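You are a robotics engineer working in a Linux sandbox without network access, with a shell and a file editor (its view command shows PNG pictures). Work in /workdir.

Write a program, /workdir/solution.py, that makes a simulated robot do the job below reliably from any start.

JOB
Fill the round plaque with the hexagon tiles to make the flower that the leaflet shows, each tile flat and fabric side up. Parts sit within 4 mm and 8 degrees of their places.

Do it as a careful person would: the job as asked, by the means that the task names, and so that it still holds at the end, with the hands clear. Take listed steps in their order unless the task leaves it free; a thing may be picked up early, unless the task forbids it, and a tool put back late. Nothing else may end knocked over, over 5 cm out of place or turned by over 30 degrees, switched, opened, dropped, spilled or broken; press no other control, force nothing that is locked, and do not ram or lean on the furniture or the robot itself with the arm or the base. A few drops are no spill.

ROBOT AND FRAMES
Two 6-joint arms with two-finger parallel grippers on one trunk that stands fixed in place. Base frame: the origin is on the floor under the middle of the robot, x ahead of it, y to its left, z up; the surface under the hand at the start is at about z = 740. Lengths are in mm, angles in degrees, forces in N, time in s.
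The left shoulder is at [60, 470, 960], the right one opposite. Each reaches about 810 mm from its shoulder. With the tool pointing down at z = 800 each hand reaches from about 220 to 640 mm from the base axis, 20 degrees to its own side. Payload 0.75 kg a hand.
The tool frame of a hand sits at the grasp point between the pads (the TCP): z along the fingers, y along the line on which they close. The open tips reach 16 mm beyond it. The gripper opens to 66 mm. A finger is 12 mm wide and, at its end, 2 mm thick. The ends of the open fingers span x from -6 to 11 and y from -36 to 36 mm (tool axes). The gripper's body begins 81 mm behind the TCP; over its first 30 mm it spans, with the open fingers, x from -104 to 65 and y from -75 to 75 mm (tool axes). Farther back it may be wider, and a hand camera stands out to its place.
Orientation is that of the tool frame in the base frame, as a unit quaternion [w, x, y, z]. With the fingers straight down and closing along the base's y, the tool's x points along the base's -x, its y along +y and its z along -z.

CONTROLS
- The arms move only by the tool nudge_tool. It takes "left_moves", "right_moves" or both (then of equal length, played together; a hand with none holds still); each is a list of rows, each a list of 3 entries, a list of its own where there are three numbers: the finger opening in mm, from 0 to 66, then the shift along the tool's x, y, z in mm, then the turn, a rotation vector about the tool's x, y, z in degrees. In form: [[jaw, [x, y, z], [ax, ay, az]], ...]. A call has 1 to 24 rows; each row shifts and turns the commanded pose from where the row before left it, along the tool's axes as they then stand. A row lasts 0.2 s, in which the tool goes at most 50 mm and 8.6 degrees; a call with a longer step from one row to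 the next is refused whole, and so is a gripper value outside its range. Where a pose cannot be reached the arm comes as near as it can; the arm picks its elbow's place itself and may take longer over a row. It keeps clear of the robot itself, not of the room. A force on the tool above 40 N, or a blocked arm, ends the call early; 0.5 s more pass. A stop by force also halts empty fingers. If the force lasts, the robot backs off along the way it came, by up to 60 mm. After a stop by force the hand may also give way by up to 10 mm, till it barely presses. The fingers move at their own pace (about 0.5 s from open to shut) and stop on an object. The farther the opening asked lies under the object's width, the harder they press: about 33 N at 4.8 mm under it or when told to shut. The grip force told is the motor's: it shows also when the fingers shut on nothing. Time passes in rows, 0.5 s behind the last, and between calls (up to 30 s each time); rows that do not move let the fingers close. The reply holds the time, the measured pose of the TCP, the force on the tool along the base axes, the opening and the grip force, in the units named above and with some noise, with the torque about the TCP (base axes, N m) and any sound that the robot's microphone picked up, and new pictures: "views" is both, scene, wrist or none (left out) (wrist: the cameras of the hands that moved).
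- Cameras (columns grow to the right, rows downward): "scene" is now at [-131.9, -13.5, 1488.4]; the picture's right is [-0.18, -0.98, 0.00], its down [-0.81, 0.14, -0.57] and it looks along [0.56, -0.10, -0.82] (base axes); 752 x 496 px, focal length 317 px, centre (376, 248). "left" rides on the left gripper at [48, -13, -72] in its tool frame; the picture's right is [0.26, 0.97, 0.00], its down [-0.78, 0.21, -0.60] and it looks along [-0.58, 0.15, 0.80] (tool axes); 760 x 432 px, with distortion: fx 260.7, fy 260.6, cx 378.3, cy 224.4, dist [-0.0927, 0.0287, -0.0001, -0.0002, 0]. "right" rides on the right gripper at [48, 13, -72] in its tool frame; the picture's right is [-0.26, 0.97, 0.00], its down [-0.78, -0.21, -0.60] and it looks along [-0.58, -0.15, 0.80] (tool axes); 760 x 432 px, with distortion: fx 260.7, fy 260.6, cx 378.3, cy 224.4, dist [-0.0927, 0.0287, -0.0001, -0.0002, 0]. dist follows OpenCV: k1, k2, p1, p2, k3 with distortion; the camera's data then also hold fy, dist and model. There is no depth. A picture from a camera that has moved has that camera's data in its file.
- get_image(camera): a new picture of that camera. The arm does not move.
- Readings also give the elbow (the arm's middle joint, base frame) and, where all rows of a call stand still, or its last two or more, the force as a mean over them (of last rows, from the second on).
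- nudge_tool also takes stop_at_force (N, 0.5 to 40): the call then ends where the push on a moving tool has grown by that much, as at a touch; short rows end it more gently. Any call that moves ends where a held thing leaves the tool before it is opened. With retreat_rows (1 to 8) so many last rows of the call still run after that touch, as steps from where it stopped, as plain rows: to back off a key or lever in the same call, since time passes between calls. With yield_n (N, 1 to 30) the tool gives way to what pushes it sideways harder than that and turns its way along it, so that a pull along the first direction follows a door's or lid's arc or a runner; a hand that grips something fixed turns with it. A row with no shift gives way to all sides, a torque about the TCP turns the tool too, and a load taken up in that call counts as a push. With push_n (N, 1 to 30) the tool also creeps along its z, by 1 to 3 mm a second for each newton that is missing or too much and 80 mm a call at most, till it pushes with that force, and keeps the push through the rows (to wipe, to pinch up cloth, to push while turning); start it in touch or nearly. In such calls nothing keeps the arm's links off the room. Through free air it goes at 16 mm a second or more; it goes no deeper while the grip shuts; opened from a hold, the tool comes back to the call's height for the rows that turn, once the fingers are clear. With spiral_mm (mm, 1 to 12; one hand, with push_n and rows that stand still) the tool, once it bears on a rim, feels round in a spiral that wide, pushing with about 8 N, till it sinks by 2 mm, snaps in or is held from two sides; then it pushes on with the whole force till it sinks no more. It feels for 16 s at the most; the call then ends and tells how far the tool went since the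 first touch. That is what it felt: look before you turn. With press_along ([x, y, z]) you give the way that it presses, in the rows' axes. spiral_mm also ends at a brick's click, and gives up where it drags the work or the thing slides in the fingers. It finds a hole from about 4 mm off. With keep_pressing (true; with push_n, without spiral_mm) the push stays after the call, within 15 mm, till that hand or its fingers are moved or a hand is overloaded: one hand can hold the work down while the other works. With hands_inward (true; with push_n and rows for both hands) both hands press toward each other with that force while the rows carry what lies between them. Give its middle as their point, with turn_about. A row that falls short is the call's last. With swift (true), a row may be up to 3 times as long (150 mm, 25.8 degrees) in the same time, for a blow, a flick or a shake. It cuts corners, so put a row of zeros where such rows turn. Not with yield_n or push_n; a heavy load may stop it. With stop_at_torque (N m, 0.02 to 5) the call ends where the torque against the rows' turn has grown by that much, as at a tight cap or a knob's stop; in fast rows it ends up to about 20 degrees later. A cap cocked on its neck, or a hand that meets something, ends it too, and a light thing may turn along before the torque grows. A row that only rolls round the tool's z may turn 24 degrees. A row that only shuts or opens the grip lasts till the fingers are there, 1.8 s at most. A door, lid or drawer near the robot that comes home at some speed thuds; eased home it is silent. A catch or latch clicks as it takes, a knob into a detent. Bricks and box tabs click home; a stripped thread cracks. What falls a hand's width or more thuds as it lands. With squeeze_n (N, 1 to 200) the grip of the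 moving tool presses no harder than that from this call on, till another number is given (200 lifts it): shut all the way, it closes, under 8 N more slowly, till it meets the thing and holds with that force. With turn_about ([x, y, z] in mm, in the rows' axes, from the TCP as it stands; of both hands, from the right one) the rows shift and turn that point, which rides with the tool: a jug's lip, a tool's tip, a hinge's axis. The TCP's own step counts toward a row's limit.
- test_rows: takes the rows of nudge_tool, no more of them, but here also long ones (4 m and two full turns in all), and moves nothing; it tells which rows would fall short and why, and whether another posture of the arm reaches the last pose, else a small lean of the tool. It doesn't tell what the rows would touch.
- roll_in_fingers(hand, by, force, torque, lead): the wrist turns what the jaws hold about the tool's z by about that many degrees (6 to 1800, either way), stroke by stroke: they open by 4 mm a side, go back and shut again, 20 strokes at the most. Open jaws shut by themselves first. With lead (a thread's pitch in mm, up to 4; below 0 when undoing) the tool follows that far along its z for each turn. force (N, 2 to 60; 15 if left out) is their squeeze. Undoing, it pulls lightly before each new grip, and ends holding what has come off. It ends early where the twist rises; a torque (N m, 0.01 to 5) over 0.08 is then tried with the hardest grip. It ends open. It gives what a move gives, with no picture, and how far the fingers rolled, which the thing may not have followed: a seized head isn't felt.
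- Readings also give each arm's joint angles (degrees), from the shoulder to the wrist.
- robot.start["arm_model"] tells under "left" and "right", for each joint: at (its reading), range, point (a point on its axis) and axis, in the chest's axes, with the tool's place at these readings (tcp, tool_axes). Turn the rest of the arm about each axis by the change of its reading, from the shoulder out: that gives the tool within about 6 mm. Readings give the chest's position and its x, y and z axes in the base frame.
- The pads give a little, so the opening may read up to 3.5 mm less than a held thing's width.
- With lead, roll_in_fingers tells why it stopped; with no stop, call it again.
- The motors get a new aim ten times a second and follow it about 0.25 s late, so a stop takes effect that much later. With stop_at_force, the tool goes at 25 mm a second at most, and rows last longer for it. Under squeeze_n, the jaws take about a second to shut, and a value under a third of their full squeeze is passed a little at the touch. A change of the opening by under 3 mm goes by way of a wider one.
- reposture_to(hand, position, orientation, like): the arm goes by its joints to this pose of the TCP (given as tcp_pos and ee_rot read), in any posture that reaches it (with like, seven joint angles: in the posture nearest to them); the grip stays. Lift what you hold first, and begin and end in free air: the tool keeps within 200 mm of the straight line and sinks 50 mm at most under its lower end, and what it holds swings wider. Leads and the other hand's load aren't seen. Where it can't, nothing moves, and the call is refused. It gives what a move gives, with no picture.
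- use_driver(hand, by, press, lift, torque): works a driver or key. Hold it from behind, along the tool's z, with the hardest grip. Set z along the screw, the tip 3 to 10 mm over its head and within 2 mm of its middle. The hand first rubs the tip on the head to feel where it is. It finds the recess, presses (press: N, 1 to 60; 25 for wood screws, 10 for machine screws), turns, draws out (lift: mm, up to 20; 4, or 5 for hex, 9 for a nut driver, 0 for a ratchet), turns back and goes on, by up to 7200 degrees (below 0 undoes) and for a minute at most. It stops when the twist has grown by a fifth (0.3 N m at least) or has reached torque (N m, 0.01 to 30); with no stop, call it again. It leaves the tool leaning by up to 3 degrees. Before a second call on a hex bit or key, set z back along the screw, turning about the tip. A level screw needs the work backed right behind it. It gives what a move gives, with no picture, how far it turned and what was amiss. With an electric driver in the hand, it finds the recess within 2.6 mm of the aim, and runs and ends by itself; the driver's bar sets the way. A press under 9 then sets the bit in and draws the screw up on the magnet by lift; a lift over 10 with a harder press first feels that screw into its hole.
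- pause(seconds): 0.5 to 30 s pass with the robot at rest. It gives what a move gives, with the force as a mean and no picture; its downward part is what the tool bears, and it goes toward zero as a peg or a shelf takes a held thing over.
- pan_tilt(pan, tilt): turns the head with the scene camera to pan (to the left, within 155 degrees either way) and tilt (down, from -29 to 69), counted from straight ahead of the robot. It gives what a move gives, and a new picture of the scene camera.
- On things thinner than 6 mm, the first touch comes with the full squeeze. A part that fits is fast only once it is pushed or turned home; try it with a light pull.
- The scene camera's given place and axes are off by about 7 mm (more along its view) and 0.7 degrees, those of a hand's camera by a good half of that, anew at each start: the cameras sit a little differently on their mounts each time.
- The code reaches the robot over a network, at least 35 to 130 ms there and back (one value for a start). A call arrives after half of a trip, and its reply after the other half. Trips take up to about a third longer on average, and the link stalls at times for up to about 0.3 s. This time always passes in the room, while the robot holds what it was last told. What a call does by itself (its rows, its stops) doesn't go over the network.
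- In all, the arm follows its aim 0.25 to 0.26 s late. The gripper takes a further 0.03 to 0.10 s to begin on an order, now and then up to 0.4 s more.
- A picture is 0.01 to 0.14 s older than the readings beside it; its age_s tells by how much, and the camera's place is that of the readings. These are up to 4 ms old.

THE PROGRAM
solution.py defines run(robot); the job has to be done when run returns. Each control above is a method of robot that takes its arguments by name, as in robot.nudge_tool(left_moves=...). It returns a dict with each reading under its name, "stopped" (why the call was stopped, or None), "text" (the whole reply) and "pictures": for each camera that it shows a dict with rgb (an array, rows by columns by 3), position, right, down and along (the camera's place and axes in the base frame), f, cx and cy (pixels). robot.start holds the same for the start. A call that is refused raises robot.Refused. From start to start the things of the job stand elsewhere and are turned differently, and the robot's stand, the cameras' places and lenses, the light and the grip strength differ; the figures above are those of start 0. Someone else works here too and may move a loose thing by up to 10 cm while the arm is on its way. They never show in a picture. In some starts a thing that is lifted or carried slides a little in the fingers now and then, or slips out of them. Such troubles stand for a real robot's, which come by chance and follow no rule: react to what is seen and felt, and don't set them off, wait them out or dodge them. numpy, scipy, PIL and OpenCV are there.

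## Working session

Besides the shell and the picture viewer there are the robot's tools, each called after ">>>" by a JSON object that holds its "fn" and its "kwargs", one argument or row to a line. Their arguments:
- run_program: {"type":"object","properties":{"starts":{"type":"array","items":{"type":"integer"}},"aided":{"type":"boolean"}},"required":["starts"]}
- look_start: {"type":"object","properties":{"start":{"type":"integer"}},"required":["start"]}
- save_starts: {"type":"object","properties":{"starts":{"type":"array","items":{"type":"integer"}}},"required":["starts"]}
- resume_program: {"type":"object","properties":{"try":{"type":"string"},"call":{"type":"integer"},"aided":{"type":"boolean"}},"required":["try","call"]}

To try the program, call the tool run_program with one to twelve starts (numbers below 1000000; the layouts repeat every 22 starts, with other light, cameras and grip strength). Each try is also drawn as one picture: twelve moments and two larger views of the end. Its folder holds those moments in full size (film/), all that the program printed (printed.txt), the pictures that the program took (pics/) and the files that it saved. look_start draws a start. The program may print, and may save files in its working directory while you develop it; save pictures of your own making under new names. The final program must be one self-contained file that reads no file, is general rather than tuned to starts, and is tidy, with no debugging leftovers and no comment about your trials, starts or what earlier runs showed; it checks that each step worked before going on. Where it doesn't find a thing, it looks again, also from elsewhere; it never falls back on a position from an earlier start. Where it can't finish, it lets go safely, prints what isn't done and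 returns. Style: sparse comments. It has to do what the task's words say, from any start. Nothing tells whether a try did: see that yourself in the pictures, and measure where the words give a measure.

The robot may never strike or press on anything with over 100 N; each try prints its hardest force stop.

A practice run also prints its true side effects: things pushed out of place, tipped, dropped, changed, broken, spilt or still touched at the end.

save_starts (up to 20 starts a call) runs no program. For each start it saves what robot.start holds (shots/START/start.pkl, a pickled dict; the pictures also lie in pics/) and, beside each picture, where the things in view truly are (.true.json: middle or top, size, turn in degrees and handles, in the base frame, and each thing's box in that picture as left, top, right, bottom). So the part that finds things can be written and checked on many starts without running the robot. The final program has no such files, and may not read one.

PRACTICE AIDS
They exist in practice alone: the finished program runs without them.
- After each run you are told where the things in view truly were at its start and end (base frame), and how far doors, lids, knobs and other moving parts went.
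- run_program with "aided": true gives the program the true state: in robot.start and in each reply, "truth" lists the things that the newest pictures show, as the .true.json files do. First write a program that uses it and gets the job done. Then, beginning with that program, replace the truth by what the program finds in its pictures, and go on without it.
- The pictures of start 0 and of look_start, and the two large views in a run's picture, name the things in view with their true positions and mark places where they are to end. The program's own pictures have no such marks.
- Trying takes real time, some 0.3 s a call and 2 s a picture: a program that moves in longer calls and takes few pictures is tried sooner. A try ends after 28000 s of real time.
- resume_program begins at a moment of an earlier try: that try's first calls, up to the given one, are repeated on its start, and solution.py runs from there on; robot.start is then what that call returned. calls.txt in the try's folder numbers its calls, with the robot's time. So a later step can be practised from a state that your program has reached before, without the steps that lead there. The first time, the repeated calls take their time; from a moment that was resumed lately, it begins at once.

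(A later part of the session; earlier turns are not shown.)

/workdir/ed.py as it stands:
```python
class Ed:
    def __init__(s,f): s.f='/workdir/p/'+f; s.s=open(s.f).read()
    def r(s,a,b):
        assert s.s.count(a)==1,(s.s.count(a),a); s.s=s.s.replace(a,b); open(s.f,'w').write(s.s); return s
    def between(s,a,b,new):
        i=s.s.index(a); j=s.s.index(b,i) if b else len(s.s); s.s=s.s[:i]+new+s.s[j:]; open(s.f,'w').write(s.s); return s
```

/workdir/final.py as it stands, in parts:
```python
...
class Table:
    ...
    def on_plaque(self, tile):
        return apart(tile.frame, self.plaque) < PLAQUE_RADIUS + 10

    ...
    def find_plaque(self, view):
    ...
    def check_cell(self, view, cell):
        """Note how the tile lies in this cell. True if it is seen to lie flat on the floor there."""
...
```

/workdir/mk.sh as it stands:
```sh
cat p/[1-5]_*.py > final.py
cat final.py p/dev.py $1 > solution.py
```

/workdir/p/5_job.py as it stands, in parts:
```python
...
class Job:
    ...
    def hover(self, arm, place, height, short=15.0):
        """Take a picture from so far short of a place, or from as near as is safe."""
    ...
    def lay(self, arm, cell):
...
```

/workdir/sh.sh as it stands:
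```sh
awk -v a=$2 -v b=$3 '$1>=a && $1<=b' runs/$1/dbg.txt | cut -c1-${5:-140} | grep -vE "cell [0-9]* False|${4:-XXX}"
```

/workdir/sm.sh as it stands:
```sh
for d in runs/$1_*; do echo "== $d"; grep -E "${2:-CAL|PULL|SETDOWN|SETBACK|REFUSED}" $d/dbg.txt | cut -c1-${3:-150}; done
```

```bash
cd /workdir && python - <<'E'
from ed import *
e=Ed('5_job.py')
e.r('''        for _ in range(4):
            nearest = self.nearest(tile.frame)
''','''        if self.table.on_plaque(tile):
            view = self.hover(self.nearest(tile.frame)[0], tile.frame[:3, 3], 828, 0)
            self.table.find_plaque(view)
            if self.table.check_cell(view, cell):
                return
        for _ in range(4):
            nearest = self.nearest(tile.frame)
''')
e.r("                return self.lay(arm, cell)\n","                self.lay(arm, cell)\n                return\n")
E
sh mk.sh
```

```text
(no output)
```

>>> {"fn": "run_program", "kwargs": {
  "starts": [1,7,8,9,10,11,12]
}}

```text
start 1: the program ran to its end; ended at 1187 s after 724 calls; force stops 0; side effects: none; picture: runs/015_start1/film.png
truly, at the start (base frame, mm): hexagon tile middle [715.0, 278.0, 760.0], turned 172.0 degrees; hexagon tile middle [660.0, -139.0, 760.0], turned -41.0 degrees; hexagon tile middle [411.0, 248.0, 749.0], turned -128.0 degrees; hexagon tile middle [678.0, -231.0, 760.0], turned 157.0 degrees; hexagon tile middle [490.0, -279.0, 760.0], turned 11.0 degrees; hexagon tile middle [737.0, -352.0, 760.0], turned -164.0 degrees; hexagon tile middle [736.0, 411.0, 760.0], turned 176.0 degrees; hexagon tile middle [654.0, 284.0, 760.0], turned 178.0 degrees; hexagon tile middle [637.0, 370.0, 760.0], turned 87.0 degrees; hexagon tile middle [416.0, -118.0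, 749.0], turned -61.0 degrees; hexagon tile middle [627.0, -339.0, 760.0], turned 61.0 degrees; hexagon tile middle [562.0, 335.0, 760.0], turned -59.0 degrees; hexagon tile middle [412.0, 370.0, 749.0], turned 75.0 degrees; hexagon tile middle [499.0, 494.0, 756.0], turned 35.0 degrees; hexagon tile middle [607.0, 497.0, 755.0], turned 154.0 degrees; hexagon tile middle [510.0, -357.0, 760.0], turned 65.0 degrees
truly, at the end (base frame, mm): hexagon tile middle [552.0, 164.0, 776.0], turned 151.0 degrees; hexagon tile middle [632.0, 30.0, 776.0], turned 31.0 degrees; hexagon tile middle [631.0, 121.0, 776.0], turned -89.0 degrees; hexagon tile middle [476.0, 28.0, 776.0], turned 151.0 degrees; hexagon tile middle [554.0, -15.0, 776.0], turned 31.0 degrees; hexagon tile middle [475.0, 119.0, 776.0], turned -149.0 degrees; hexagon tile middle [515.0, 7.0, 776.0], turned 151.0 degrees; hexagon tile middle [513.0, 141.0, 776.0], turned 91.0 degrees; hexagon tile middle [631.0, 76.0, 776.0], turned 91.0 degrees; hexagon tile middle [593.0, 7.0, 776.0], turned -89.0 degrees; hexagon tile middle [475.0, 73.0, 776.0], turned 31.0 degrees; hexagon tile middle [591.0, 141.0, 776.0], turned -29.0 degrees; hexagon tile middle [555.0, 29.0, 776.0], turned 91.0 degrees; hexagon tile middle [513.0, 97.0, 776.0], turned -29.0 degrees; hexagon tile middle [592.0, 96.0, 776.0], turned 91.0 degrees; hexagon tile middle [514.0, 51.0, 776.0], turned 31.0 degrees
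Looking again: the tile cannot be laid as it sits in the fingers.
Looking again: a blue tile does not sit flat in its place.
Looking again: no good grip on the green tile.
Looking again: the green tile is not where it was.
Looking again: a blue tile does not sit flat in its place.
Looking again: a blue tile does not sit flat in its place.

start 7: the program ran to its end; ended at 967 s after 636 calls; force stops 0; side effects: none; picture: runs/015_start7/film.png
truly, at the start (base frame, mm): hexagon tile middle [595.0, 446.0, 755.0], turned -38.0 degrees; hexagon tile middle [680.0, -194.0, 760.0], turned 74.0 degrees; hexagon tile middle [362.0, 332.0, 749.0], turned -81.0 degrees; hexagon tile middle [676.0, -409.0, 760.0], turned -8.0 degrees; hexagon tile middle [387.0, -287.0, 755.0], turned -132.0 degrees; hexagon tile middle [478.0, -407.0, 760.0], turned -94.0 degrees; hexagon tile middle [392.0, 197.0, 756.0], turned 28.0 degrees; hexagon tile middle [685.0, 236.0, 760.0], turned -103.0 degrees; hexagon tile middle [613.0, 322.0, 760.0], turned 128.0 degrees; hexagon tile middle [451.0, -192.0, 760.0], turned -86.0 degrees; hexagon tile middle [551.0, -419.0, 760.0], turned -11.0 degrees; hexagon tile middle [705.0, 376.0, 760.0], turned -29.0 degrees; hexagon tile middle [520.0, 434.0, 759.0], turned 8.0 degrees; hexagon tile middle [450.0, 311.0, 760.0], turned 101.0 degrees; hexagon tile middle [526.0, 278.0, 760.0], turned 172.0 degrees; hexagon tile middle [375.0, -214.0, 749.0], turned 82.0 degrees
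truly, at the end (base frame, mm): hexagon tile middle [524.0, 78.0, 776.0], turned -90.0 degrees; hexagon tile middle [603.0, -57.0, 776.0], turned 90.0 degrees; hexagon tile middle [603.0, 33.0, 776.0], turned -90.0 degrees; hexagon tile middle [448.0, -58.0, 776.0], turned 31.0 degrees; hexagon tile middle [526.0, -102.0, 776.0], turned -150.0 degrees; hexagon tile middle [447.0, 32.0, 776.0], turned -90.0 degrees; hexagon tile middle [487.0, -80.0, 776.0], turned 90.0 degrees; hexagon tile middle [447.0, -13.0, 776.0], turned -150.0 degrees; hexagon tile middle [562.0, 56.0, 776.0], turned 150.0 degrees; hexagon tile middle [564.0, -80.0, 776.0], turned -90.0 degrees; hexagon tile middle [603.0, -12.0, 776.0], turned -30.0 degrees; hexagon tile middle [486.0, 55.0, 776.0], turned -89.0 degrees; hexagon tile middle [487.0, 9.0, 776.0], turned -29.0 degrees; hexagon tile middle [525.0, -58.0, 776.0], turned 90.0 degrees; hexagon tile middle [565.0, 12.0, 776.0], turned -150.0 degrees; hexagon tile middle [487.0, -35.0, 776.0], turned 28.0 degrees
Looking again: the green tile is not where it was.
Looking again: a blue tile does not sit flat in its place.
Looking again: no good grip on the green tile.

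start 8: the program ran to its end; ended at 810 s after 549 calls; force stops 0; side effects: none; picture: runs/015_start8/film.png
truly, at the start (base frame, mm): hexagon tile middle [525.0, 392.0, 756.0], turned -166.0 degrees; hexagon tile middle [610.0, -239.0, 760.0], turned -41.0 degrees; hexagon tile middle [548.0, 294.0, 760.0], turned 173.0 degrees; hexagon tile middle [641.0, -350.0, 760.0], turned -44.0 degrees; hexagon tile middle [517.0, -441.0, 760.0], turned 35.0 degrees; hexagon tile middle [386.0, -221.0, 755.0], turned 13.0 degrees; hexagon tile middle [591.0, 135.0, 760.0], turned -151.0 degrees; hexagon tile middle [701.0, 174.0, 760.0], turned -155.0 degrees; hexagon tile middle [446.0, 408.0, 749.0], turned -68.0 degrees; hexagon tile middle [364.0, -40.0, 749.0], turned 17.0 degrees; hexagon tile middle [711.0, -212.0, 760.0], turned 175.0 degrees; hexagon tile middle [369.0, -138.0, 749.0], turned 115.0 degrees; hexagon tile middle [396.0, 315.0, 756.0], turned 43.0 degrees; hexagon tile middle [393.0, 140.0, 756.0], turned 14.0 degrees; hexagon tile middle [475.0, 289.0, 760.0], turned -106.0 degrees; hexagon tile middle [687.0, -441.0, 760.0], turned 90.0 degrees
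truly, at the end (base frame, mm): hexagon tile middle [452.0, -105.0, 776.0], turned 150.0 degrees; hexagon tile middle [608.0, -105.0, 776.0], turned -30.0 degrees; hexagon tile middle [452.0, -15.0, 776.0], turned -150.0 degrees; hexagon tile middle [608.0, -15.0, 776.0], turned -30.0 degrees; hexagon tile middle [530.0, 30.0, 776.0], turned 30.0 degrees; hexagon tile middle [530.0, -150.0, 776.0], turned -30.0 degrees; hexagon tile middle [569.0, 7.0, 776.0], turned -150.0 degrees; hexagon tile middle [452.0, -60.0, 776.0], turned 150.0 degrees; hexagon tile middle [490.0, 7.0, 776.0], turned -90.0 degrees; hexagon tile middle [569.0, -128.0, 776.0], turned -90.0 degrees; hexagon tile middle [491.0, -128.0, 776.0], turned -90.0 degrees; hexagon tile middle [608.0, -60.0, 776.0], turned 91.0 degrees; hexagon tile middle [491.0, -37.0, 776.0], turned 30.0 degrees; hexagon tile middle [529.0, -106.0, 776.0], turned -30.0 degrees; hexagon tile middle [570.0, -38.0, 776.0], turned -89.0 degrees; hexagon tile middle [530.0, -15.0, 776.0], turned 90.0 degrees
Looking again: the green tile is not where it was.

start 9: the program ran to its end; ended at 647 s after 358 calls; force stops 0; side effects: none; picture: runs/015_start9/film.png
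truly, at the start (base frame, mm): hexagon tile middle [706.0, 192.0, 760.0], turned -15.0 degrees; hexagon tile middle [752.0, -426.0, 756.0], turned -37.0 degrees; hexagon tile middle [583.0, 171.0, 760.0], turned 58.0 degrees; hexagon tile middle [453.0, -452.0, 760.0], turned 73.0 degrees; hexagon tile middle [450.0, -375.0, 760.0], turned -74.0 degrees; hexagon tile middle [525.0, -421.0, 760.0], turned 163.0 degrees; hexagon tile middle [731.0, 279.0, 760.0], turned 6.0 degrees; hexagon tile middle [360.0, 181.0, 749.0], turned -159.0 degrees; hexagon tile middle [468.0, 349.0, 755.0], turned -92.0 degrees; hexagon tile middle [451.0, -292.0, 760.0], turned -86.0 degrees; hexagon tile middle [359.0, -163.0, 749.0], turned 68.0 degrees; hexagon tile middle [392.0, 93.0, 755.0], turned -71.0 degrees; hexagon tile middle [633.0, 306.0, 760.0], turned 3.0 degrees; hexagon tile middle [390.0, 266.0, 755.0], turned -85.0 degrees; hexagon tile middle [512.0, 90.0, 760.0], turned -102.0 degrees; hexagon tile middle [661.0, -458.0, 760.0], turned -164.0 degrees
truly, at the end (base frame, mm): hexagon tile middle [706.0, 192.0, 760.0], turned -15.0 degrees; hexagon tile middle [541.0, -349.0, 760.0], turned 164.0 degrees; hexagon tile middle [542.0, -10.0, 776.0], turned 90.0 degrees; hexagon tile middle [464.0, -145.0, 776.0], turned 150.0 degrees; hexagon tile middle [542.0, -190.0, 776.0], turned -90.0 degrees; hexagon tile middle [620.0, -55.0, 776.0], turned -150.0 degrees; hexagon tile middle [731.0, 279.0, 760.0], turned 6.0 degrees; hexagon tile middle [360.0, 181.0, 749.0], turned -159.0 degrees; hexagon tile middle [468.0, 349.0, 755.0], turned -92.0 degrees; hexagon tile middle [451.0, -292.0, 760.0], turned -86.0 degrees; hexagon tile middle [359.0, -163.0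, 749.0], turned 68.0 degrees; hexagon tile middle [392.0, 93.0, 755.0], turned -71.0 degrees; hexagon tile middle [633.0, 306.0, 760.0], turned 3.0 degrees; hexagon tile middle [390.0, 266.0, 755.0], turned -85.0 degrees; hexagon tile middle [512.0, 90.0, 760.0], turned -102.0 degrees; hexagon tile middle [661.0, -458.0, 760.0], turned -164.0 degrees
Looking again: the tile cannot be laid as it sits in the fingers.
Looking again: stopped in row 13 (right hand): the held thing left the tool.
Looking again: a blue tile does not sit flat in its place.
Looking again: a blue tile does not sit flat in its place.
Looking again: a blue tile does not sit flat in its place.
Looking again: a blue tile does not sit flat in its place.
Looking again: a blue tile does not sit flat in its place.
Looking again: the green tile is not where it was.
Looking again: the green tile is not where it was.
Looking again: a blue tile does not sit flat in its place.
Looking again: a blue tile does not sit flat in its place.
Giving up: too many setbacks in a row.
Not done: green, green, blue, blue, blue, blue, blue, blue, red, red, red, pink, pink, pink, yellow

start 10: the program ran to its end; ended at 708 s after 484 calls; force stops 0; side effects: none; picture: runs/015_start10/film.png
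truly, at the start (base frame, mm): hexagon tile middle [722.0, 270.0, 760.0], turned 58.0 degrees; hexagon tile middle [500.0, -298.0, 760.0], turned 73.0 degrees; hexagon tile middle [643.0, 258.0, 760.0], turned 107.0 degrees; hexagon tile middle [699.0, -166.0, 760.0], turned 93.0 degrees; hexagon tile middle [351.0, -64.0, 749.0], turned -32.0 degrees; hexagon tile middle [580.0, -400.0, 760.0], turned -74.0 degrees; hexagon tile middle [701.0, 411.0, 760.0], turned 60.0 degrees; hexagon tile middle [361.0, 133.0, 749.0], turned -43.0 degrees; hexagon tile middle [409.0, 241.0, 760.0], turned -149.0 degrees; hexagon tile middle [534.0, -200.0, 760.0], turned -92.0 degrees; hexagon tile middle [628.0, -218.0, 760.0], turned -23.0 degrees; hexagon tile middle [555.0, 275.0, 760.0], turned -108.0 degrees; hexagon tile middle [489.0, 351.0, 760.0], turned -22.0 degrees; hexagon tile middle [356.0, 368.0, 749.0], turned 169.0 degrees; hexagon tile middle [596.0, 448.0, 755.0], turned -35.0 degrees; hexagon tile middle [706.0, -358.0, 760.0], turned 110.0 degrees
truly, at the end (base frame, mm): hexagon tile middle [599.0, 30.0, 776.0], turned 30.0 degrees; hexagon tile middle [599.0, -60.0, 776.0], turned 90.0 degrees; hexagon tile middle [443.0, -61.0, 776.0], turned 90.0 degrees; hexagon tile middle [443.0, 29.0, 776.0], turned 90.0 degrees; hexagon tile middle [522.0, -105.0, 776.0], turned -30.0 degrees; hexagon tile middle [521.0, 75.0, 776.0], turned -90.0 degrees; hexagon tile middle [483.0, -83.0, 776.0], turned 30.0 degrees; hexagon tile middle [560.0, 52.0, 776.0], turned -29.0 degrees; hexagon tile middle [443.0, -16.0, 776.0], turned -149.0 degrees; hexagon tile middle [561.0, -82.0, 776.0], turned -90.0 degrees; hexagon tile middle [599.0, -15.0, 776.0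], turned -30.0 degrees; hexagon tile middle [482.0, 52.0, 776.0], turned -149.0 degrees; hexagon tile middle [481.0, 8.0, 776.0], turned -30.0 degrees; hexagon tile middle [521.0, -62.0, 776.0], turned 150.0 degrees; hexagon tile middle [560.0, 8.0, 776.0], turned -90.0 degrees; hexagon tile middle [482.0, -39.0, 776.0], turned 152.0 degrees

start 11: the program ran to its end; ended at 836 s after 534 calls; force stops 0; side effects: none; picture: runs/015_start11/film.png
truly, at the start (base frame, mm): hexagon tile middle [592.0, 405.0, 749.0], turned 161.0 degrees; hexagon tile middle [369.0, -302.0, 749.0], turned 105.0 degrees; hexagon tile middle [357.0, 94.0, 749.0], turned 126.0 degrees; hexagon tile middle [528.0, -263.0, 760.0], turned -108.0 degrees; hexagon tile middle [707.0, -419.0, 760.0], turned -85.0 degrees; hexagon tile middle [511.0, -476.0, 760.0], turned 92.0 degrees; hexagon tile middle [665.0, 142.0, 760.0], turned 152.0 degrees; hexagon tile middle [542.0, 224.0, 760.0], turned 14.0 degrees; hexagon tile middle [456.0, 221.0, 760.0], turned -72.0 degrees; hexagon tile middle [613.0, -285.0, 760.0], turned 162.0 degrees; hexagon tile middle [625.0, -442.0, 760.0], turned -56.0 degrees; hexagon tile middle [352.0, 215.0, 749.0], turned -178.0 degrees; hexagon tile middle [726.0, 325.0, 760.0], turned -14.0 degrees; hexagon tile middle [478.0, 327.0, 760.0], turned 121.0 degrees; hexagon tile middle [704.0, 241.0, 760.0], turned -79.0 degrees; hexagon tile middle [704.0, -338.0, 760.0], turned -69.0 degrees
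truly, at the end (base frame, mm): hexagon tile middle [448.0, -107.0, 776.0], turned 90.0 degrees; hexagon tile middle [448.0, -17.0, 776.0], turned 90.0 degrees; hexagon tile middle [526.0, 28.0, 776.0], turned 150.0 degrees; hexagon tile middle [527.0, -152.0, 776.0], turned -150.0 degrees; hexagon tile middle [604.0, -17.0, 776.0], turned -30.0 degrees; hexagon tile middle [604.0, -106.0, 776.0], turned 90.0 degrees; hexagon tile middle [566.0, -129.0, 776.0], turned 90.0 degrees; hexagon tile middle [448.0, -61.0, 776.0], turned 30.0 degrees; hexagon tile middle [565.0, 6.0, 776.0], turned -30.0 degrees; hexagon tile middle [604.0, -62.0, 776.0], turned 150.0 degrees; hexagon tile middle [487.0, -130.0, 776.0], turned 30.0 degrees; hexagon tile middle [488.0, 6.0, 776.0], turned -150.0 degrees; hexagon tile middle [487.0, -40.0, 776.0], turned -30.0 degrees; hexagon tile middle [566.0, -38.0, 776.0], turned 91.0 degrees; hexagon tile middle [525.0, -108.0, 776.0], turned -90.0 degrees; hexagon tile middle [566.0, -84.0, 776.0], turned -31.0 degrees

start 12: the program ran to its end; ended at 760 s after 534 calls; force stops 0; side effects: none; picture: runs/015_start12/film.png
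truly, at the start (base frame, mm): hexagon tile middle [717.0, 306.0, 760.0], turned 165.0 degrees; hexagon tile middle [567.0, -226.0, 760.0], turned 151.0 degrees; hexagon tile middle [693.0, 176.0, 760.0], turned 104.0 degrees; hexagon tile middle [721.0, -430.0, 760.0], turned 112.0 degrees; hexagon tile middle [450.0, -325.0, 760.0], turned -74.0 degrees; hexagon tile middle [652.0, -360.0, 760.0], turned -86.0 degrees; hexagon tile middle [618.0, 312.0, 760.0], turned 28.0 degrees; hexagon tile middle [429.0, 225.0, 760.0], turned 179.0 degrees; hexagon tile middle [476.0, 407.0, 749.0], turned 132.0 degrees; hexagon tile middle [349.0, -277.0, 749.0], turned -6.0 degrees; hexagon tile middle [436.0, -430.0, 760.0], turned -145.0 degrees; hexagon tile middle [506.0, 125.0, 760.0], turned -30.0 degrees; hexagon tile middle [601.0, 221.0, 760.0], turned 36.0 degrees; hexagon tile middle [376.0, 350.0, 749.0], turned -67.0 degrees; hexagon tile middle [368.0, 116.0, 749.0], turned 21.0 degrees; hexagon tile middle [770.0, -327.0, 749.0], turned -78.0 degrees
truly, at the end (base frame, mm): hexagon tile middle [525.0, 28.0, 776.0], turned 150.0 degrees; hexagon tile middle [526.0, -152.0, 776.0], turned 150.0 degrees; hexagon tile middle [447.0, -18.0, 776.0], turned 90.0 degrees; hexagon tile middle [448.0, -108.0, 776.0], turned 151.0 degrees; hexagon tile middle [604.0, -106.0, 776.0], turned -150.0 degrees; hexagon tile middle [603.0, -16.0, 776.0], turned -89.0 degrees; hexagon tile middle [564.0, 6.0, 776.0], turned 31.0 degrees; hexagon tile middle [486.0, 5.0, 776.0], turned -150.0 degrees; hexagon tile middle [447.0, -63.0, 776.0], turned 90.0 degrees; hexagon tile middle [604.0, -61.0, 776.0], turned -30.0 degrees; hexagon tile middle [487.0, -130.0, 776.0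], turned -90.0 degrees; hexagon tile middle [565.0, -129.0, 776.0], turned -89.0 degrees; hexagon tile middle [566.0, -39.0, 776.0], turned 31.0 degrees; hexagon tile middle [486.0, -41.0, 776.0], turned -90.0 degrees; hexagon tile middle [527.0, -108.0, 776.0], turned -30.0 degrees; hexagon tile middle [487.0, -85.0, 776.0], turned -29.0 degrees
```

```bash
cd /workdir && sh sm.sh 015 "SETBACK|SNUG [0-9]" 90; grep -E "cell (6|7|8|9|10|11) True" runs/015_start9/dbg.txt | head -3; for s in 1 7; do n=$(grep "no good grip" runs/015_start$s/dbg.txt | cut -d' ' -f1); sh sh.sh 015_start$s $((n-66)) $n "cell|move|plaque|step|locate|follow" 100; done
```

```text
== runs/015_start1
122 SETBACK lay the tile cannot be laid as it sits in the fingers 58 0.86
137 SNUG 10
147 SETBACK snug a blue tile does not sit flat in its place 22 0.45
226 SETBACK deliver no good grip on the green tile 29 0.88
267 SETBACK follow the green tile is not where it was 5 0.10
278 SNUG 10
288 SETBACK snug a blue tile does not sit flat in its place 19 0.40
299 SNUG 10
309 SETBACK snug a blue tile does not sit flat in its place 22 0.47
339 SNUG 2
597 SNUG 12
== runs/015_start10
== runs/015_start11
174 SNUG 3
== runs/015_start12
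387 SNUG 12
== runs/015_start7
61 SETBACK follow the green tile is not where it was 5 0.09
71 SNUG 6
80 SETBACK snug a blue tile does not sit flat in its place 17 0.36
162 SETBACK deliver no good grip on the green tile 30 0.90
516 SNUG 12
548 SNUG 12
== runs/015_start8
83 SETBACK follow the green tile is not where it was 0 0.00
== runs/015_start9
77 SETBACK lay the tile cannot be laid as it sits in the fingers 62 0.92
177 SETBACK move stopped in row 13 (right hand): the held thing left the tool 41 0.88
188 SNUG 6
197 SETBACK snug a blue tile does not sit flat in its place 19 0.37
208 SNUG 10
217 SETBACK snug a blue tile does not sit flat in its place 27 0.55
228 SNUG 10
237 SETBACK snug a blue tile does not sit flat in its place 27 0.54
248 SNUG 10
257 SETBACK snug a blue tile does not sit flat in its place 26 0.53
268 SNUG 10
278 SETBACK snug a blue tile does not sit flat in its place 27 0.55
289 SNUG 10
301 SETBACK pick the green tile is not where it was 20 0.78
314 SETBACK pick the green tile is not where it was 21 0.83
325 SNUG 10
334 SETBACK snug a blue tile does not sit flat in its place 25 0.51
345 SNUG 10
354 SETBACK snug a blue tile does not sit flat in its place 27 0.54
188    cell 6 True [-6.8 -1.7 -4.0] y-0.1 t1.1 h22 s0.68 d203
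188    cell 10 True [1.8 3.1 -4.6] y-0.0 t1.5 h30 s0.63 d187
208    cell 10 True [1.0 2.6 -6.6] y-0.6 t1.7 h27 s0.57 d181
163    LOC2 green [531.5 247.0 759.5] y-15.2 t0.0 h39 s0.81
170   held [0.9 -0.2 3.0 -0.1 -0.1 -0.0] h31 s0.92 42.7
172   held [0.9 -0.2 2.9 -0.3 0.1 -0.0] h30 s0.89 42.7
176 SETDOWN left [504.0 396.0 762.0] y15.5 t0.0
176 PICK left green [504.0 396.0 762.0] y15.5 t0.0 1
180    LOC2 green [506.9 394.8 758.8] y15.8 t0.2 h40 s0.80
187   held [0.3 -0.1 4.0 1.7 1.0 0.2] h30 s0.88 42.5
189   held [0.3 -0.1 4.1 2.3 1.3 0.3] h31 s0.90 42.5
193 SETDOWN left [504.0 396.0 762.0] y15.8 t0.0
193 PICK left green [504.0 396.0 762.0] y15.8 t0.0 1
197    LOC2 green [507.4 395.9 758.8] y16.2 t0.2 h43 s0.80
204   held [0.2 -0.2 2.5 0.4 0.2 -0.2] h29 s0.87 42.8
206   held [0.2 -0.2 2.4 0.2 0.3 -0.2] h29 s0.88 42.8
210 SETDOWN left [504.0 396.0 762.0] y15.4 t0.0
210 PICK left green [504.0 396.0 762.0] y15.4 t0.0 1
214    LOC2 green [505.7 395.7 758.8] y16.1 t0.2 h43 s0.79
220   held [0.2 -0.2 3.1 0.1 0.1 0.3] h29 s0.88 42.7
222   held [0.2 -0.2 3.1 0.0 0.2 0.3] h29 s0.88 42.7
226 SETDOWN left [504.0 396.0 762.0] y15.8 t0.0
226 SETBACK deliver no good grip on the green tile 29 0.88
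226 LET_GO
105   held [-0.1 0.0 2.1 0.2 0.1 0.0] h29 s0.90 42.6
107   held [-0.2 0.0 2.2 0.3 0.2 0.1] h29 s0.90 42.6
111 SETDOWN right [336.0 -108.0 762.0] y27.7 t0.0
111 PICK right green [336.0 -108.0 762.0] y27.7 t0.0 4
115    LOC2 green [336.8 -108.8 749.2] y27.9 t0.1 h38 s0.76
123   held [0.1 -0.0 3.2 -0.1 0.0 0.0] h30 s0.90 42.6
125   held [0.1 0.0 3.2 -0.2 0.2 0.1] h30 s0.90 42.6
129 SETDOWN right [336.0 -108.0 762.0] y27.7 t0.0
129 PICK right green [336.0 -108.0 762.0] y27.7 t0.0 4
133    LOC2 green [337.6 -106.2 749.1] y27.3 t0.1 h38 s0.75
139   held [-0.9 0.0 2.4 0.3 0.3 0.1] h29 s0.89 42.6
141   held [-0.9 0.0 2.4 0.2 0.3 0.1] h29 s0.89 42.6
145 SETDOWN right [336.0 -108.0 762.0] y27.8 t0.0
145 PICK right green [336.0 -108.0 762.0] y27.8 t0.0 4
149    LOC2 green [335.7 -108.2 749.2] y27.8 t0.1 h38 s0.75
156   held [-0.1 0.0 3.3 -0.0 0.1 -0.0] h30 s0.90 42.7
158   held [-0.1 0.0 3.4 -0.1 0.2 -0.0] h30 s0.90 42.7
162 SETDOWN right [336.0 -108.0 762.0] y27.7 t0.0
162 SETBACK deliver no good grip on the green tile 30 0.90
162 LET_GO
```

```bash
cd /workdir && wc -l p/*.py && cat mk.sh && cat p/1_geom.py p/2_vision.py
```

```text
  120 p/1_geom.py
  325 p/2_vision.py
  209 p/3_arm.py
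  177 p/4_table.py
  538 p/5_job.py
   69 p/dev.py
   53 p/ex5.py
   18 p/ex6.py
 1509 total
cat p/[1-5]_*.py > final.py
cat final.py p/dev.py $1 > solution.py
"""Fill the round plaque with hexagon tiles to make the flower that the leaflet shows.

Lengths are in mm and poses are 4 x 4 matrices. A tile's frame lies at its middle, with x toward a
corner and z out of the fabric side. The plaque's frame lies at its middle, level with its rim.
"""
from dataclasses import dataclass

import cv2
import numpy as np
from scipy.optimize import least_squares, linear_sum_assignment
from scipy.spatial.transform import Rotation

DEG = np.pi / 180
UP = np.array([0.0, 0.0, 1.0])

TABLE_Z, MAT_Z, RIM_Z = 740.0, 751.0, 775.0
PLAQUE_RADIUS, RECESS, PITCH, WALL = 128.0, 8.0, 45.0, 22.4
APOTHEM, CORNER, HALF, BEVEL = 22.0, 25.4, 9.0, 3.0


class Setback(Exception):
    """A step did not work, so the job has to look again before it goes on."""


# ---------------------------------------------------------------- geometry

def about_z(angle):
    c, s = np.cos(angle), np.sin(angle)
    return np.array([[c, -s, 0], [s, c, 0], [0, 0, 1.0]])


def about_y(angle):
    c, s = np.cos(angle), np.sin(angle)
    return np.array([[c, 0, s], [0, 1.0, 0], [-s, 0, c]])


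def toward(angle):
    return np.stack([np.cos(angle), np.sin(angle), np.zeros_like(angle)], -1)


def length(v):
    return np.linalg.norm(v, axis=-1)


def unit(v):
    return v / length(v)[..., None]


def wrap(angle, period=2 * np.pi):
    return (angle + period / 2) % period - period / 2


def pose(place=(0, 0, 0), axes=np.eye(3)):
    frame = np.eye(4)
    frame[:3, :3], frame[:3, 3] = axes, place
    return frame


def inverse(frame):
    return pose(-frame[:3, 3] @ frame[:3, :3], frame[:3, :3].T)


def carry(frame, points):
    return points @ frame[:3, :3].T + frame[:3, 3]


def shifted(frame, by):
    return pose(frame[:3, 3] + by, frame[:3, :3])


def from_twist(twist):
    return pose(twist[:3], cv2.Rodrigues(np.array(twist[3:], float))[0])


def to_twist(frame):
    return np.r_[frame[:3, 3], Rotation.from_matrix(frame[:3, :3]).as_rotvec()]


def yaw_of(frame):
    return np.arctan2(frame[1, 0] - frame[0, 1], frame[0, 0] + frame[1, 1])


def tilt_of(frame):
    return np.arccos(np.clip(frame[2, 2], -1, 1))


def squared(frame):
    """The frame of a six-sided thing, turned by whole sides to the least yaw."""
    return frame @ pose(axes=about_z(wrap(yaw_of(frame), 60 * DEG) - yaw_of(frame)))


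def apart(a, b):
    return length(a[:2, 3] - b[:2, 3])


def leaning(heading, lean):
    """Tool axes with the fingers leaning outward along the heading and the hand camera on top."""
    return about_z(heading) @ about_y(-lean) @ np.diag([1.0, -1.0, -1.0])


# ---------------------------------------------------------------- the flower

SIDES = toward(np.arange(30, 390, 60) * DEG)
STEPS = (("green", 2.0, range(30, 390, 60)), ("blue", 3 ** 0.5, range(0, 360, 60)),
         ("red", 1.0, (30, 150, 270)), ("pink", 1.0, (90, 210, 330)), ("yellow", 0.0, (0,)))
CELL_COLOURS = [colour for colour, _, angles in STEPS for _ in angles]
CELLS = np.array([PITCH * ring * toward(angle * DEG) + (HALF - RECESS) * UP
                  for _, ring, angles in STEPS for angle in angles])
RADII = length(CELLS[:, :2])
# For each side of each cell, the cell beyond it, or None at the wall of the recess.
BEYOND = [[next(iter(np.flatnonzero(length(CELLS - cell - PITCH * side) < 1)), None) for side in SIDES]
          for cell in CELLS]


@dataclass(eq=False)
class Tile:
    colour: str
    frame: np.ndarray


# ---------------------------------------------------------------- seeing

# Range of hue (degrees) and least saturation.
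COLOURS = {"green": (112, 170, 0.25), "blue": (-155, -98, 0.15), "red": (-9, 12, 0.42),
           "pink": (-50, -9, 0.22), "yellow": (60, 108, 0.36), "rim": (12, 46, 0.2)}
TILE_COLOURS = [step[0] for step in STEPS]


def chroma(rgb):
    red, green, blue = np.moveaxis(rgb, -1, 0)
    return (red - green + 1j * (green - blue)) / (np.maximum(np.maximum(red, green), blue) + 6)


def likeness(tint, colour):
    low, high, least = COLOURS[colour]
    hue = np.angle(tint, deg=True)
    return (np.clip(np.minimum(hue - low, high - hue) / 6 + 0.5, 0, 1)
            * np.clip((abs(tint) - least) / 0.08 + 0.5, 0, 1))


def colour_cast(rgb, before=None):
    """The camera's gains, judged by the grey table and mat."""
    cast = np.ones(3, np.float32) if before is None else before
    pixels = rgb[::4, ::4].reshape(-1, 3).astype(np.float32)
    pale = abs(chroma(pixels / cast)) < (0.2 if before is None else 0.1)
    grey = pixels[pale & (pixels.min(1) > 80) & (pixels.max(1) < 250)]
    if len(grey) < 0.1 * len(pixels):
        return cast
    return np.median(grey / grey.mean(1, keepdims=True), axis=0)


def prism(apothem, half):
    ring = toward(np.arange(6) * 60 * DEG) * apothem / np.cos(30 * DEG)
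    return np.vstack([ring + half * UP, ring - half * UP])


def ring_kernel(inner, outer, step):
    span = np.arange(-int(outer / step), int(outer / step) + 1) * step
    radius = np.hypot(span[:, None], span)
    kernel = ((radius >= inner) & (radius <= outer)).astype(np.float32)
    return kernel / kernel.sum()


class View:
    """A picture, the pose of its camera, and a mask of what the hand hides in it."""

    def __init__(self, picture, frame, cast):
        self.rgb = cv2.GaussianBlur(picture["rgb"].astype(np.float32) / cast, (0, 0), 0.6)
        self.frame, self.eye = frame, frame[:3, 3]
        self.focal = np.array([picture["f"], picture.get("fy", picture["f"])])
        self.centre = np.array([picture["cx"], picture["cy"]])
        self.bend = picture.get("dist", (0, 0))[:2]
        self.clear = np.ones(self.rgb.shape[:2], np.uint8)

    def project(self, points):
        local = (points - self.eye) @ self.frame[:3, :3]
        flat = np.clip(local[..., :2] / np.maximum(local[..., 2:], 1.0), -4, 4)
        square = flat[..., :1] ** 2 + flat[..., 1:] ** 2
        flat = flat * (1 + square * (self.bend[0] + square * self.bend[1]))
        return (flat * self.focal + self.centre).astype(np.float32)

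    def sample(self, points, clear=None):
        at = self.project(points)
        seen = cv2.remap(self.clear if clear is None else clear, at, None, cv2.INTER_NEAREST)
        return cv2.remap(self.rgb, at, None, cv2.INTER_LINEAR), seen > 0

    def without(self, bodies):
        """The mask of what is in sight when these convex bodies are in the way as well."""
        clear = self.clear.copy()
        for corners in bodies:
            cv2.fillConvexPoly(clear, cv2.convexHull(np.int32(self.project(corners).round())), 0)
        return clear

    def hide(self, bodies):
        self.clear[:] = 1
        self.clear = self.without(bodies)


class Plan:
    """A view laid out from above on a level plane."""

    def __init__(self, view, height, step=3.0, middle=(560, 0), half=(320, 720)):
        x, y = (np.arange(m - h, m + h, step) for m, h in zip(middle, half))
        self.points = np.stack(np.broadcast_arrays(x[:, None], y, height), -1)
        self.step = step
        self.rgb, self.seen = view.sample(self.points)
        self.tint = chroma(self.rgb)

    def share(self, colour, inner, outer):
        mask = np.float32(likeness(self.tint, colour) * self.seen)
        return cv2.filter2D(mask, -1, ring_kernel(inner, outer, self.step), borderType=cv2.BORDER_CONSTANT)

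    def index(self, places):
        steps = np.int32(((places[..., :2] - self.points[0, 0, :2]) / self.step).round())
        return tuple(np.clip(steps, 0, np.array(self.seen.shape) - 1).T)

    def near(self, place, radius):
        return length(self.points[..., :2] - place[:2]) < radius

    def peak(self, score):
        index = np.unravel_index(score.argmax(), score.shape)
        return self.points[index], score[index]

    def plaque(self):
        place, score = self.peak(self.share("rim", 110, 126) - self.share("rim", 138, 154))
        return place if score > 0.15 else None

    def spots(self, least=0.3):
        """Tile-sized patches of the tiles' colours as (strength, tile), the strongest first."""
        found = []
        for colour in TILE_COLOURS:
            score = self.share(colour, 0, 23) - 1.5 * self.share(colour, 38, 50)
            for _ in range(12):
                place, strength = self.peak(score)
                if strength < least:
                    break
                found.append((strength, Tile(colour, pose(place))))
                score[self.near(place, 38)] = 0
        return sorted(found, key=lambda spot: -spot[0])


def tile_edges():
    """Points along the edges of a tile's core, with their directions and the two faces that meet there."""
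    corners = prism(APOTHEM - BEVEL, HALF - BEVEL)
    rows = []
    for k in range(6):
        after = (k + 1) % 6
        for a, b, face, count in ((k, after, UP, 8), (k + 6, after + 6, -UP, 8), (k, k + 6, SIDES[k - 1], 2)):
            for part in (np.arange(count) + 0.7) / (count + 0.4):
                edge = corners[b] - corners[a]
                rows.append((corners[a] + part * edge, unit(edge), face, SIDES[k]))
    return np.moveaxis(np.array(rows), 1, 0)


TILE_EDGES = tile_edges()


def tile_outline(eye, covered=()):
    """The outline of a tile seen from the eye: points, their directions and their outward normals."""
    points, along, face, side = TILE_EDGES
    sight = eye - points
    keep = ((sight * face).sum(1) > BEVEL) != ((sight * side).sum(1) > BEVEL)
    for normal in covered:
        keep &= (face[:, 2] > 0.5) | ((side @ normal < 0.9) & (face @ normal < 0.9))
    points, along = points[keep], along[keep]
    out = unit(np.cross(sight[keep], along))
    out *= np.sign((out * points).sum(1))[:, None]
    return points + BEVEL * out, along, out


def plaque_edges():
    """Points along the rim's outer and inner edges, with the wall's normal and its top and foot."""
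    rows = [(*PLAQUE_RADIUS * toward(a), *toward(a), -1.5, MAT_Z - RIM_Z) for a in np.arange(0, 360, 3) * DEG]
    for cell, beyond in zip(CELLS, BEYOND):
        for side, other in zip(SIDES, beyond):
            if other is None:
                rows += [(*(cell + WALL * side + s * np.cross(UP, side)), *-side, 0, -RECESS) for s in range(-8, 9, 4)]
    return np.array(rows)


PLAQUE_EDGES = plaque_edges()


def plaque_outline(eye):
    points, normal = PLAQUE_EDGES[:, :3].copy(), PLAQUE_EDGES[:, 3:6]
    facing = ((eye - points) * normal).sum(1) > 0
    points[:, 2] = np.where(facing, PLAQUE_EDGES[:, 7], PLAQUE_EDGES[:, 6])
    along = np.cross(UP, normal)
    return points, along, unit(np.cross(along, eye - points))


def finger_section(opening, back, sign):
    """The corners of a finger's section that far behind its tip: top outer and inner, bottom inner and outer."""
    top, bottom, inner = 9.32 + 0.208 * back, -0.54 - 0.334 * back, opening / 2
    outer = inner + 1.91 + 0.411 * back
    return np.array([(x, sign * y, 16 - back)
                     for x, y in ((top, outer), (top, inner), (bottom, inner + 0.087 * back), (bottom, outer))])


def finger_outline(eye, opening):
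    rows = []
    for sign in (-1, 1):
        tip, root = finger_section(opening, 0, sign), finger_section(opening, 27, sign)
        middle = (tip + root).mean(0) / 2
        for a, b in ((tip[0], root[0]), (tip[2], root[2]), (tip[1], tip[2])):
            rows += [(a + part * (b - a), unit(b - a), middle) for part in np.linspace(0.2, 0.85, 7)]
    points, along, middle = np.moveaxis(np.array(rows), 1, 0)
    out = unit(np.cross(along, eye - points))
    return points, along, out * np.sign((out * (points - middle)).sum(1))[:, None]


def trace(view, frame, outline, colour, reach, clear=None):
    """Search across an outline, by reach pixels, for where its colour ends (None: where darkness ends).

    Gives the points in sight and for each the plane through the eye and the edge found, scaled so that
    distances from it are in pixels. The plane is zero where no edge shows.
    """
    points, along, out = outline
    world, along, out = carry(frame, points), along @ frame[:3, :3].T, out @ frame[:3, :3].T
    keep = view.sample(world[None], clear)[1][0] if len(points) else []
    if not np.any(keep):
        return np.zeros((0, 3)), np.zeros((0, 3))
    points, world, along, out = points[keep], world[keep], along[keep], out[keep]
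    pixel = 1 / np.maximum(length(view.project(world + out) - view.project(world)), 0.01)
    steps = np.arange(-reach - 3, reach + 3.1, 0.5)
    rgb, seen = view.sample(world[:, None] + (out * pixel[:, None])[:, None] * steps[:, None], clear)

    def window(values, shift):
        return values[:, 6 + shift:len(steps) - 6 + shift]

    slope = length(window(rgb, 2) - window(rgb, -2))
    level = rgb.min(-1)
    if colour is None:
        drop = 1 - window(level, -4) / (window(level, 4) + 1)
    else:
        inside = likeness(chroma(rgb), colour)
        drop = sum(window(inside, -k) - window(inside, k) for k in (3, 4, 5, 6)) / 4
        if colour != "rim":
            paler = np.clip((window(level, -4) / (window(level, 4) + 1) - 1) / 0.3, 0, 1)
            drop = np.maximum(drop, 0.5 * paler * (1 - window(inside, 5)))
    usable = window(seen, -5) & window(seen, 0) & window(seen, 5)
    score = np.clip(drop, 0, 1) ** 2 * np.sqrt(slope) * usable
    best, rows, offsets = score.argmax(1), np.arange(len(points)), steps[6:-6]
    weight = slope ** 4 * (abs(offsets - offsets[best, None]) <= 1.5) + 1e-9
    shift = weight @ offsets / weight.sum(1)
    planes = unit(np.cross(world + out * (shift * pixel)[:, None] - view.eye, along)) / pixel[:, None]
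    found = score[rows, best] > 0.4
    keep = found | usable[:, len(offsets) // 2]
    return points[keep], (planes * found[:, None])[keep]


@dataclass
class Fit:
    frame: np.ndarray
    hits: float
    share: float


def fit(view, frame, edges, spread, reaches):
    """Move a frame until its outline lies on the edges that edges(frame, reach) finds.

    spread tells how far (mm, degrees) the frame may be off along and about its own axes.
    """
    back = inverse(frame)
    firmness = np.diag((np.array(spread) * [1, 1, 1, DEG, DEG, DEG]) ** -2.0)
    for reach in reaches:
        points, planes = edges(frame, reach)
        for scale in reach * np.array([0.6, 0.3, 0.2]):
            miss = ((carry(frame, points) - view.eye) * planes).sum(1)
            local = planes @ frame[:3, :3]
            slopes = np.hstack([local, np.cross(points, local)])
            weighted = slopes.T / (1 + (miss / scale) ** 2) / (0.3 * reach) ** 2
            step = np.linalg.solve(weighted @ slopes + firmness, weighted @ miss + firmness @ to_twist(back @ frame))
            frame = frame @ from_twist(-step)
    miss = ((carry(frame, points) - view.eye) * planes).sum(1)
    hits = (np.exp(-miss ** 2) * planes.any(1)).sum()
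    return Fit(frame, hits, hits / max(len(points), 1))


def fit_tile(view, colour, frame, spread, reaches, covered=()):
    def edges(frame, reach):
        return trace(view, frame, tile_outline(carry(inverse(frame), view.eye), covered), colour, reach)

    return fit(view, frame, edges, spread, reaches)


def locate(view, spot, heights, side_view=None):
    """The best fit to the tile that makes this spot of colour. A second view from the side settles its tilt."""
    sight = spot.frame[:3, 3] - view.eye
    places = [view.eye + sight * (height - view.eye[2]) / sight[2] for height in heights]

    def refined(start, tilt):
        found = fit_tile(view, spot.colour, start, (10, 10, 8, tilt, tilt, 15), (14, 8, 4, 2, 2))
        if side_view is None:
            return found
        other = fit_tile(side_view, spot.colour, found.frame, (4, 4, 3, tilt, tilt, 3), (10, 5, 3, 2))
        start = pose(found.frame[:3, 3], other.frame[:3, :3])
        found = fit_tile(view, spot.colour, start, (3, 3, 3, 0.5, 0.5, 2), (4, 2))
        return Fit(found.frame, found.hits, (found.share + other.share) / 2)

    def best(tilts, turns, tilt):
        return max((refined(from_twist(np.r_[place, axis]) @ pose(axes=about_z(turn * DEG)), tilt)
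                    for place in places for axis in tilts for turn in turns),
                   key=lambda found: found.share * min(found.hits, 15))

    level, tilted = best([np.zeros(3)], (0, 20, 40), 0.5), best(18 * DEG * SIDES, (0, 30), 10)
    return tilted if tilted.share > level.share + 0.05 else level


def covered_sides(cell, laid):
    return [side for side, other in zip(SIDES, BEYOND[cell]) if other is None or other in laid]


def fit_plaque(view, frame, laid, spread, reaches):
    """Fit the rim together with the tiles that lie in it (cell: pose in the plaque's frame)."""
    def edges(frame, reach):
        eye = carry(inverse(frame), view.eye)
        clear = view.without(carry(frame @ seat, prism(APOTHEM + 1, HALF)) for seat in laid.values())
        parts = [trace(view, frame, plaque_outline(eye), "rim", reach, clear)]
        for cell, seat in laid.items():
            outline = tile_outline(carry(inverse(seat), eye), covered_sides(cell, laid))
            points, planes = trace(view, frame @ seat, [part[::2] for part in outline], CELL_COLOURS[cell], reach)
            parts.append((carry(seat, points), 0.7 * planes))
        return [np.vstack(part) for part in zip(*parts)]

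    return fit(view, frame, edges, spread, reaches)


def fit_fingers(view, tool, opening):
    def edges(frame, reach):
        return trace(view, frame, finger_outline(carry(inverse(frame), view.eye), opening), None, reach, clear)

    clear = np.ones_like(view.clear)
    return fit(view, tool, edges, (4, 4, 5, 0.4, 0.4, 0.4), (30, 25, 15, 8, 4, 2, 2))


def finger_bodies(tool, opening, margin=0.7):
    """The fingers as short convex pieces, grown by the margin."""
    grow = margin * np.vstack([np.eye(3), -np.eye(3)])[:, None]
    for sign in (-1, 1):
        for back in range(0, 75, 15):
            corners = np.vstack([finger_section(opening, back + more, sign) for more in (0, 15)])
            yield carry(tool, (corners + grow).reshape(-1, 3))
```

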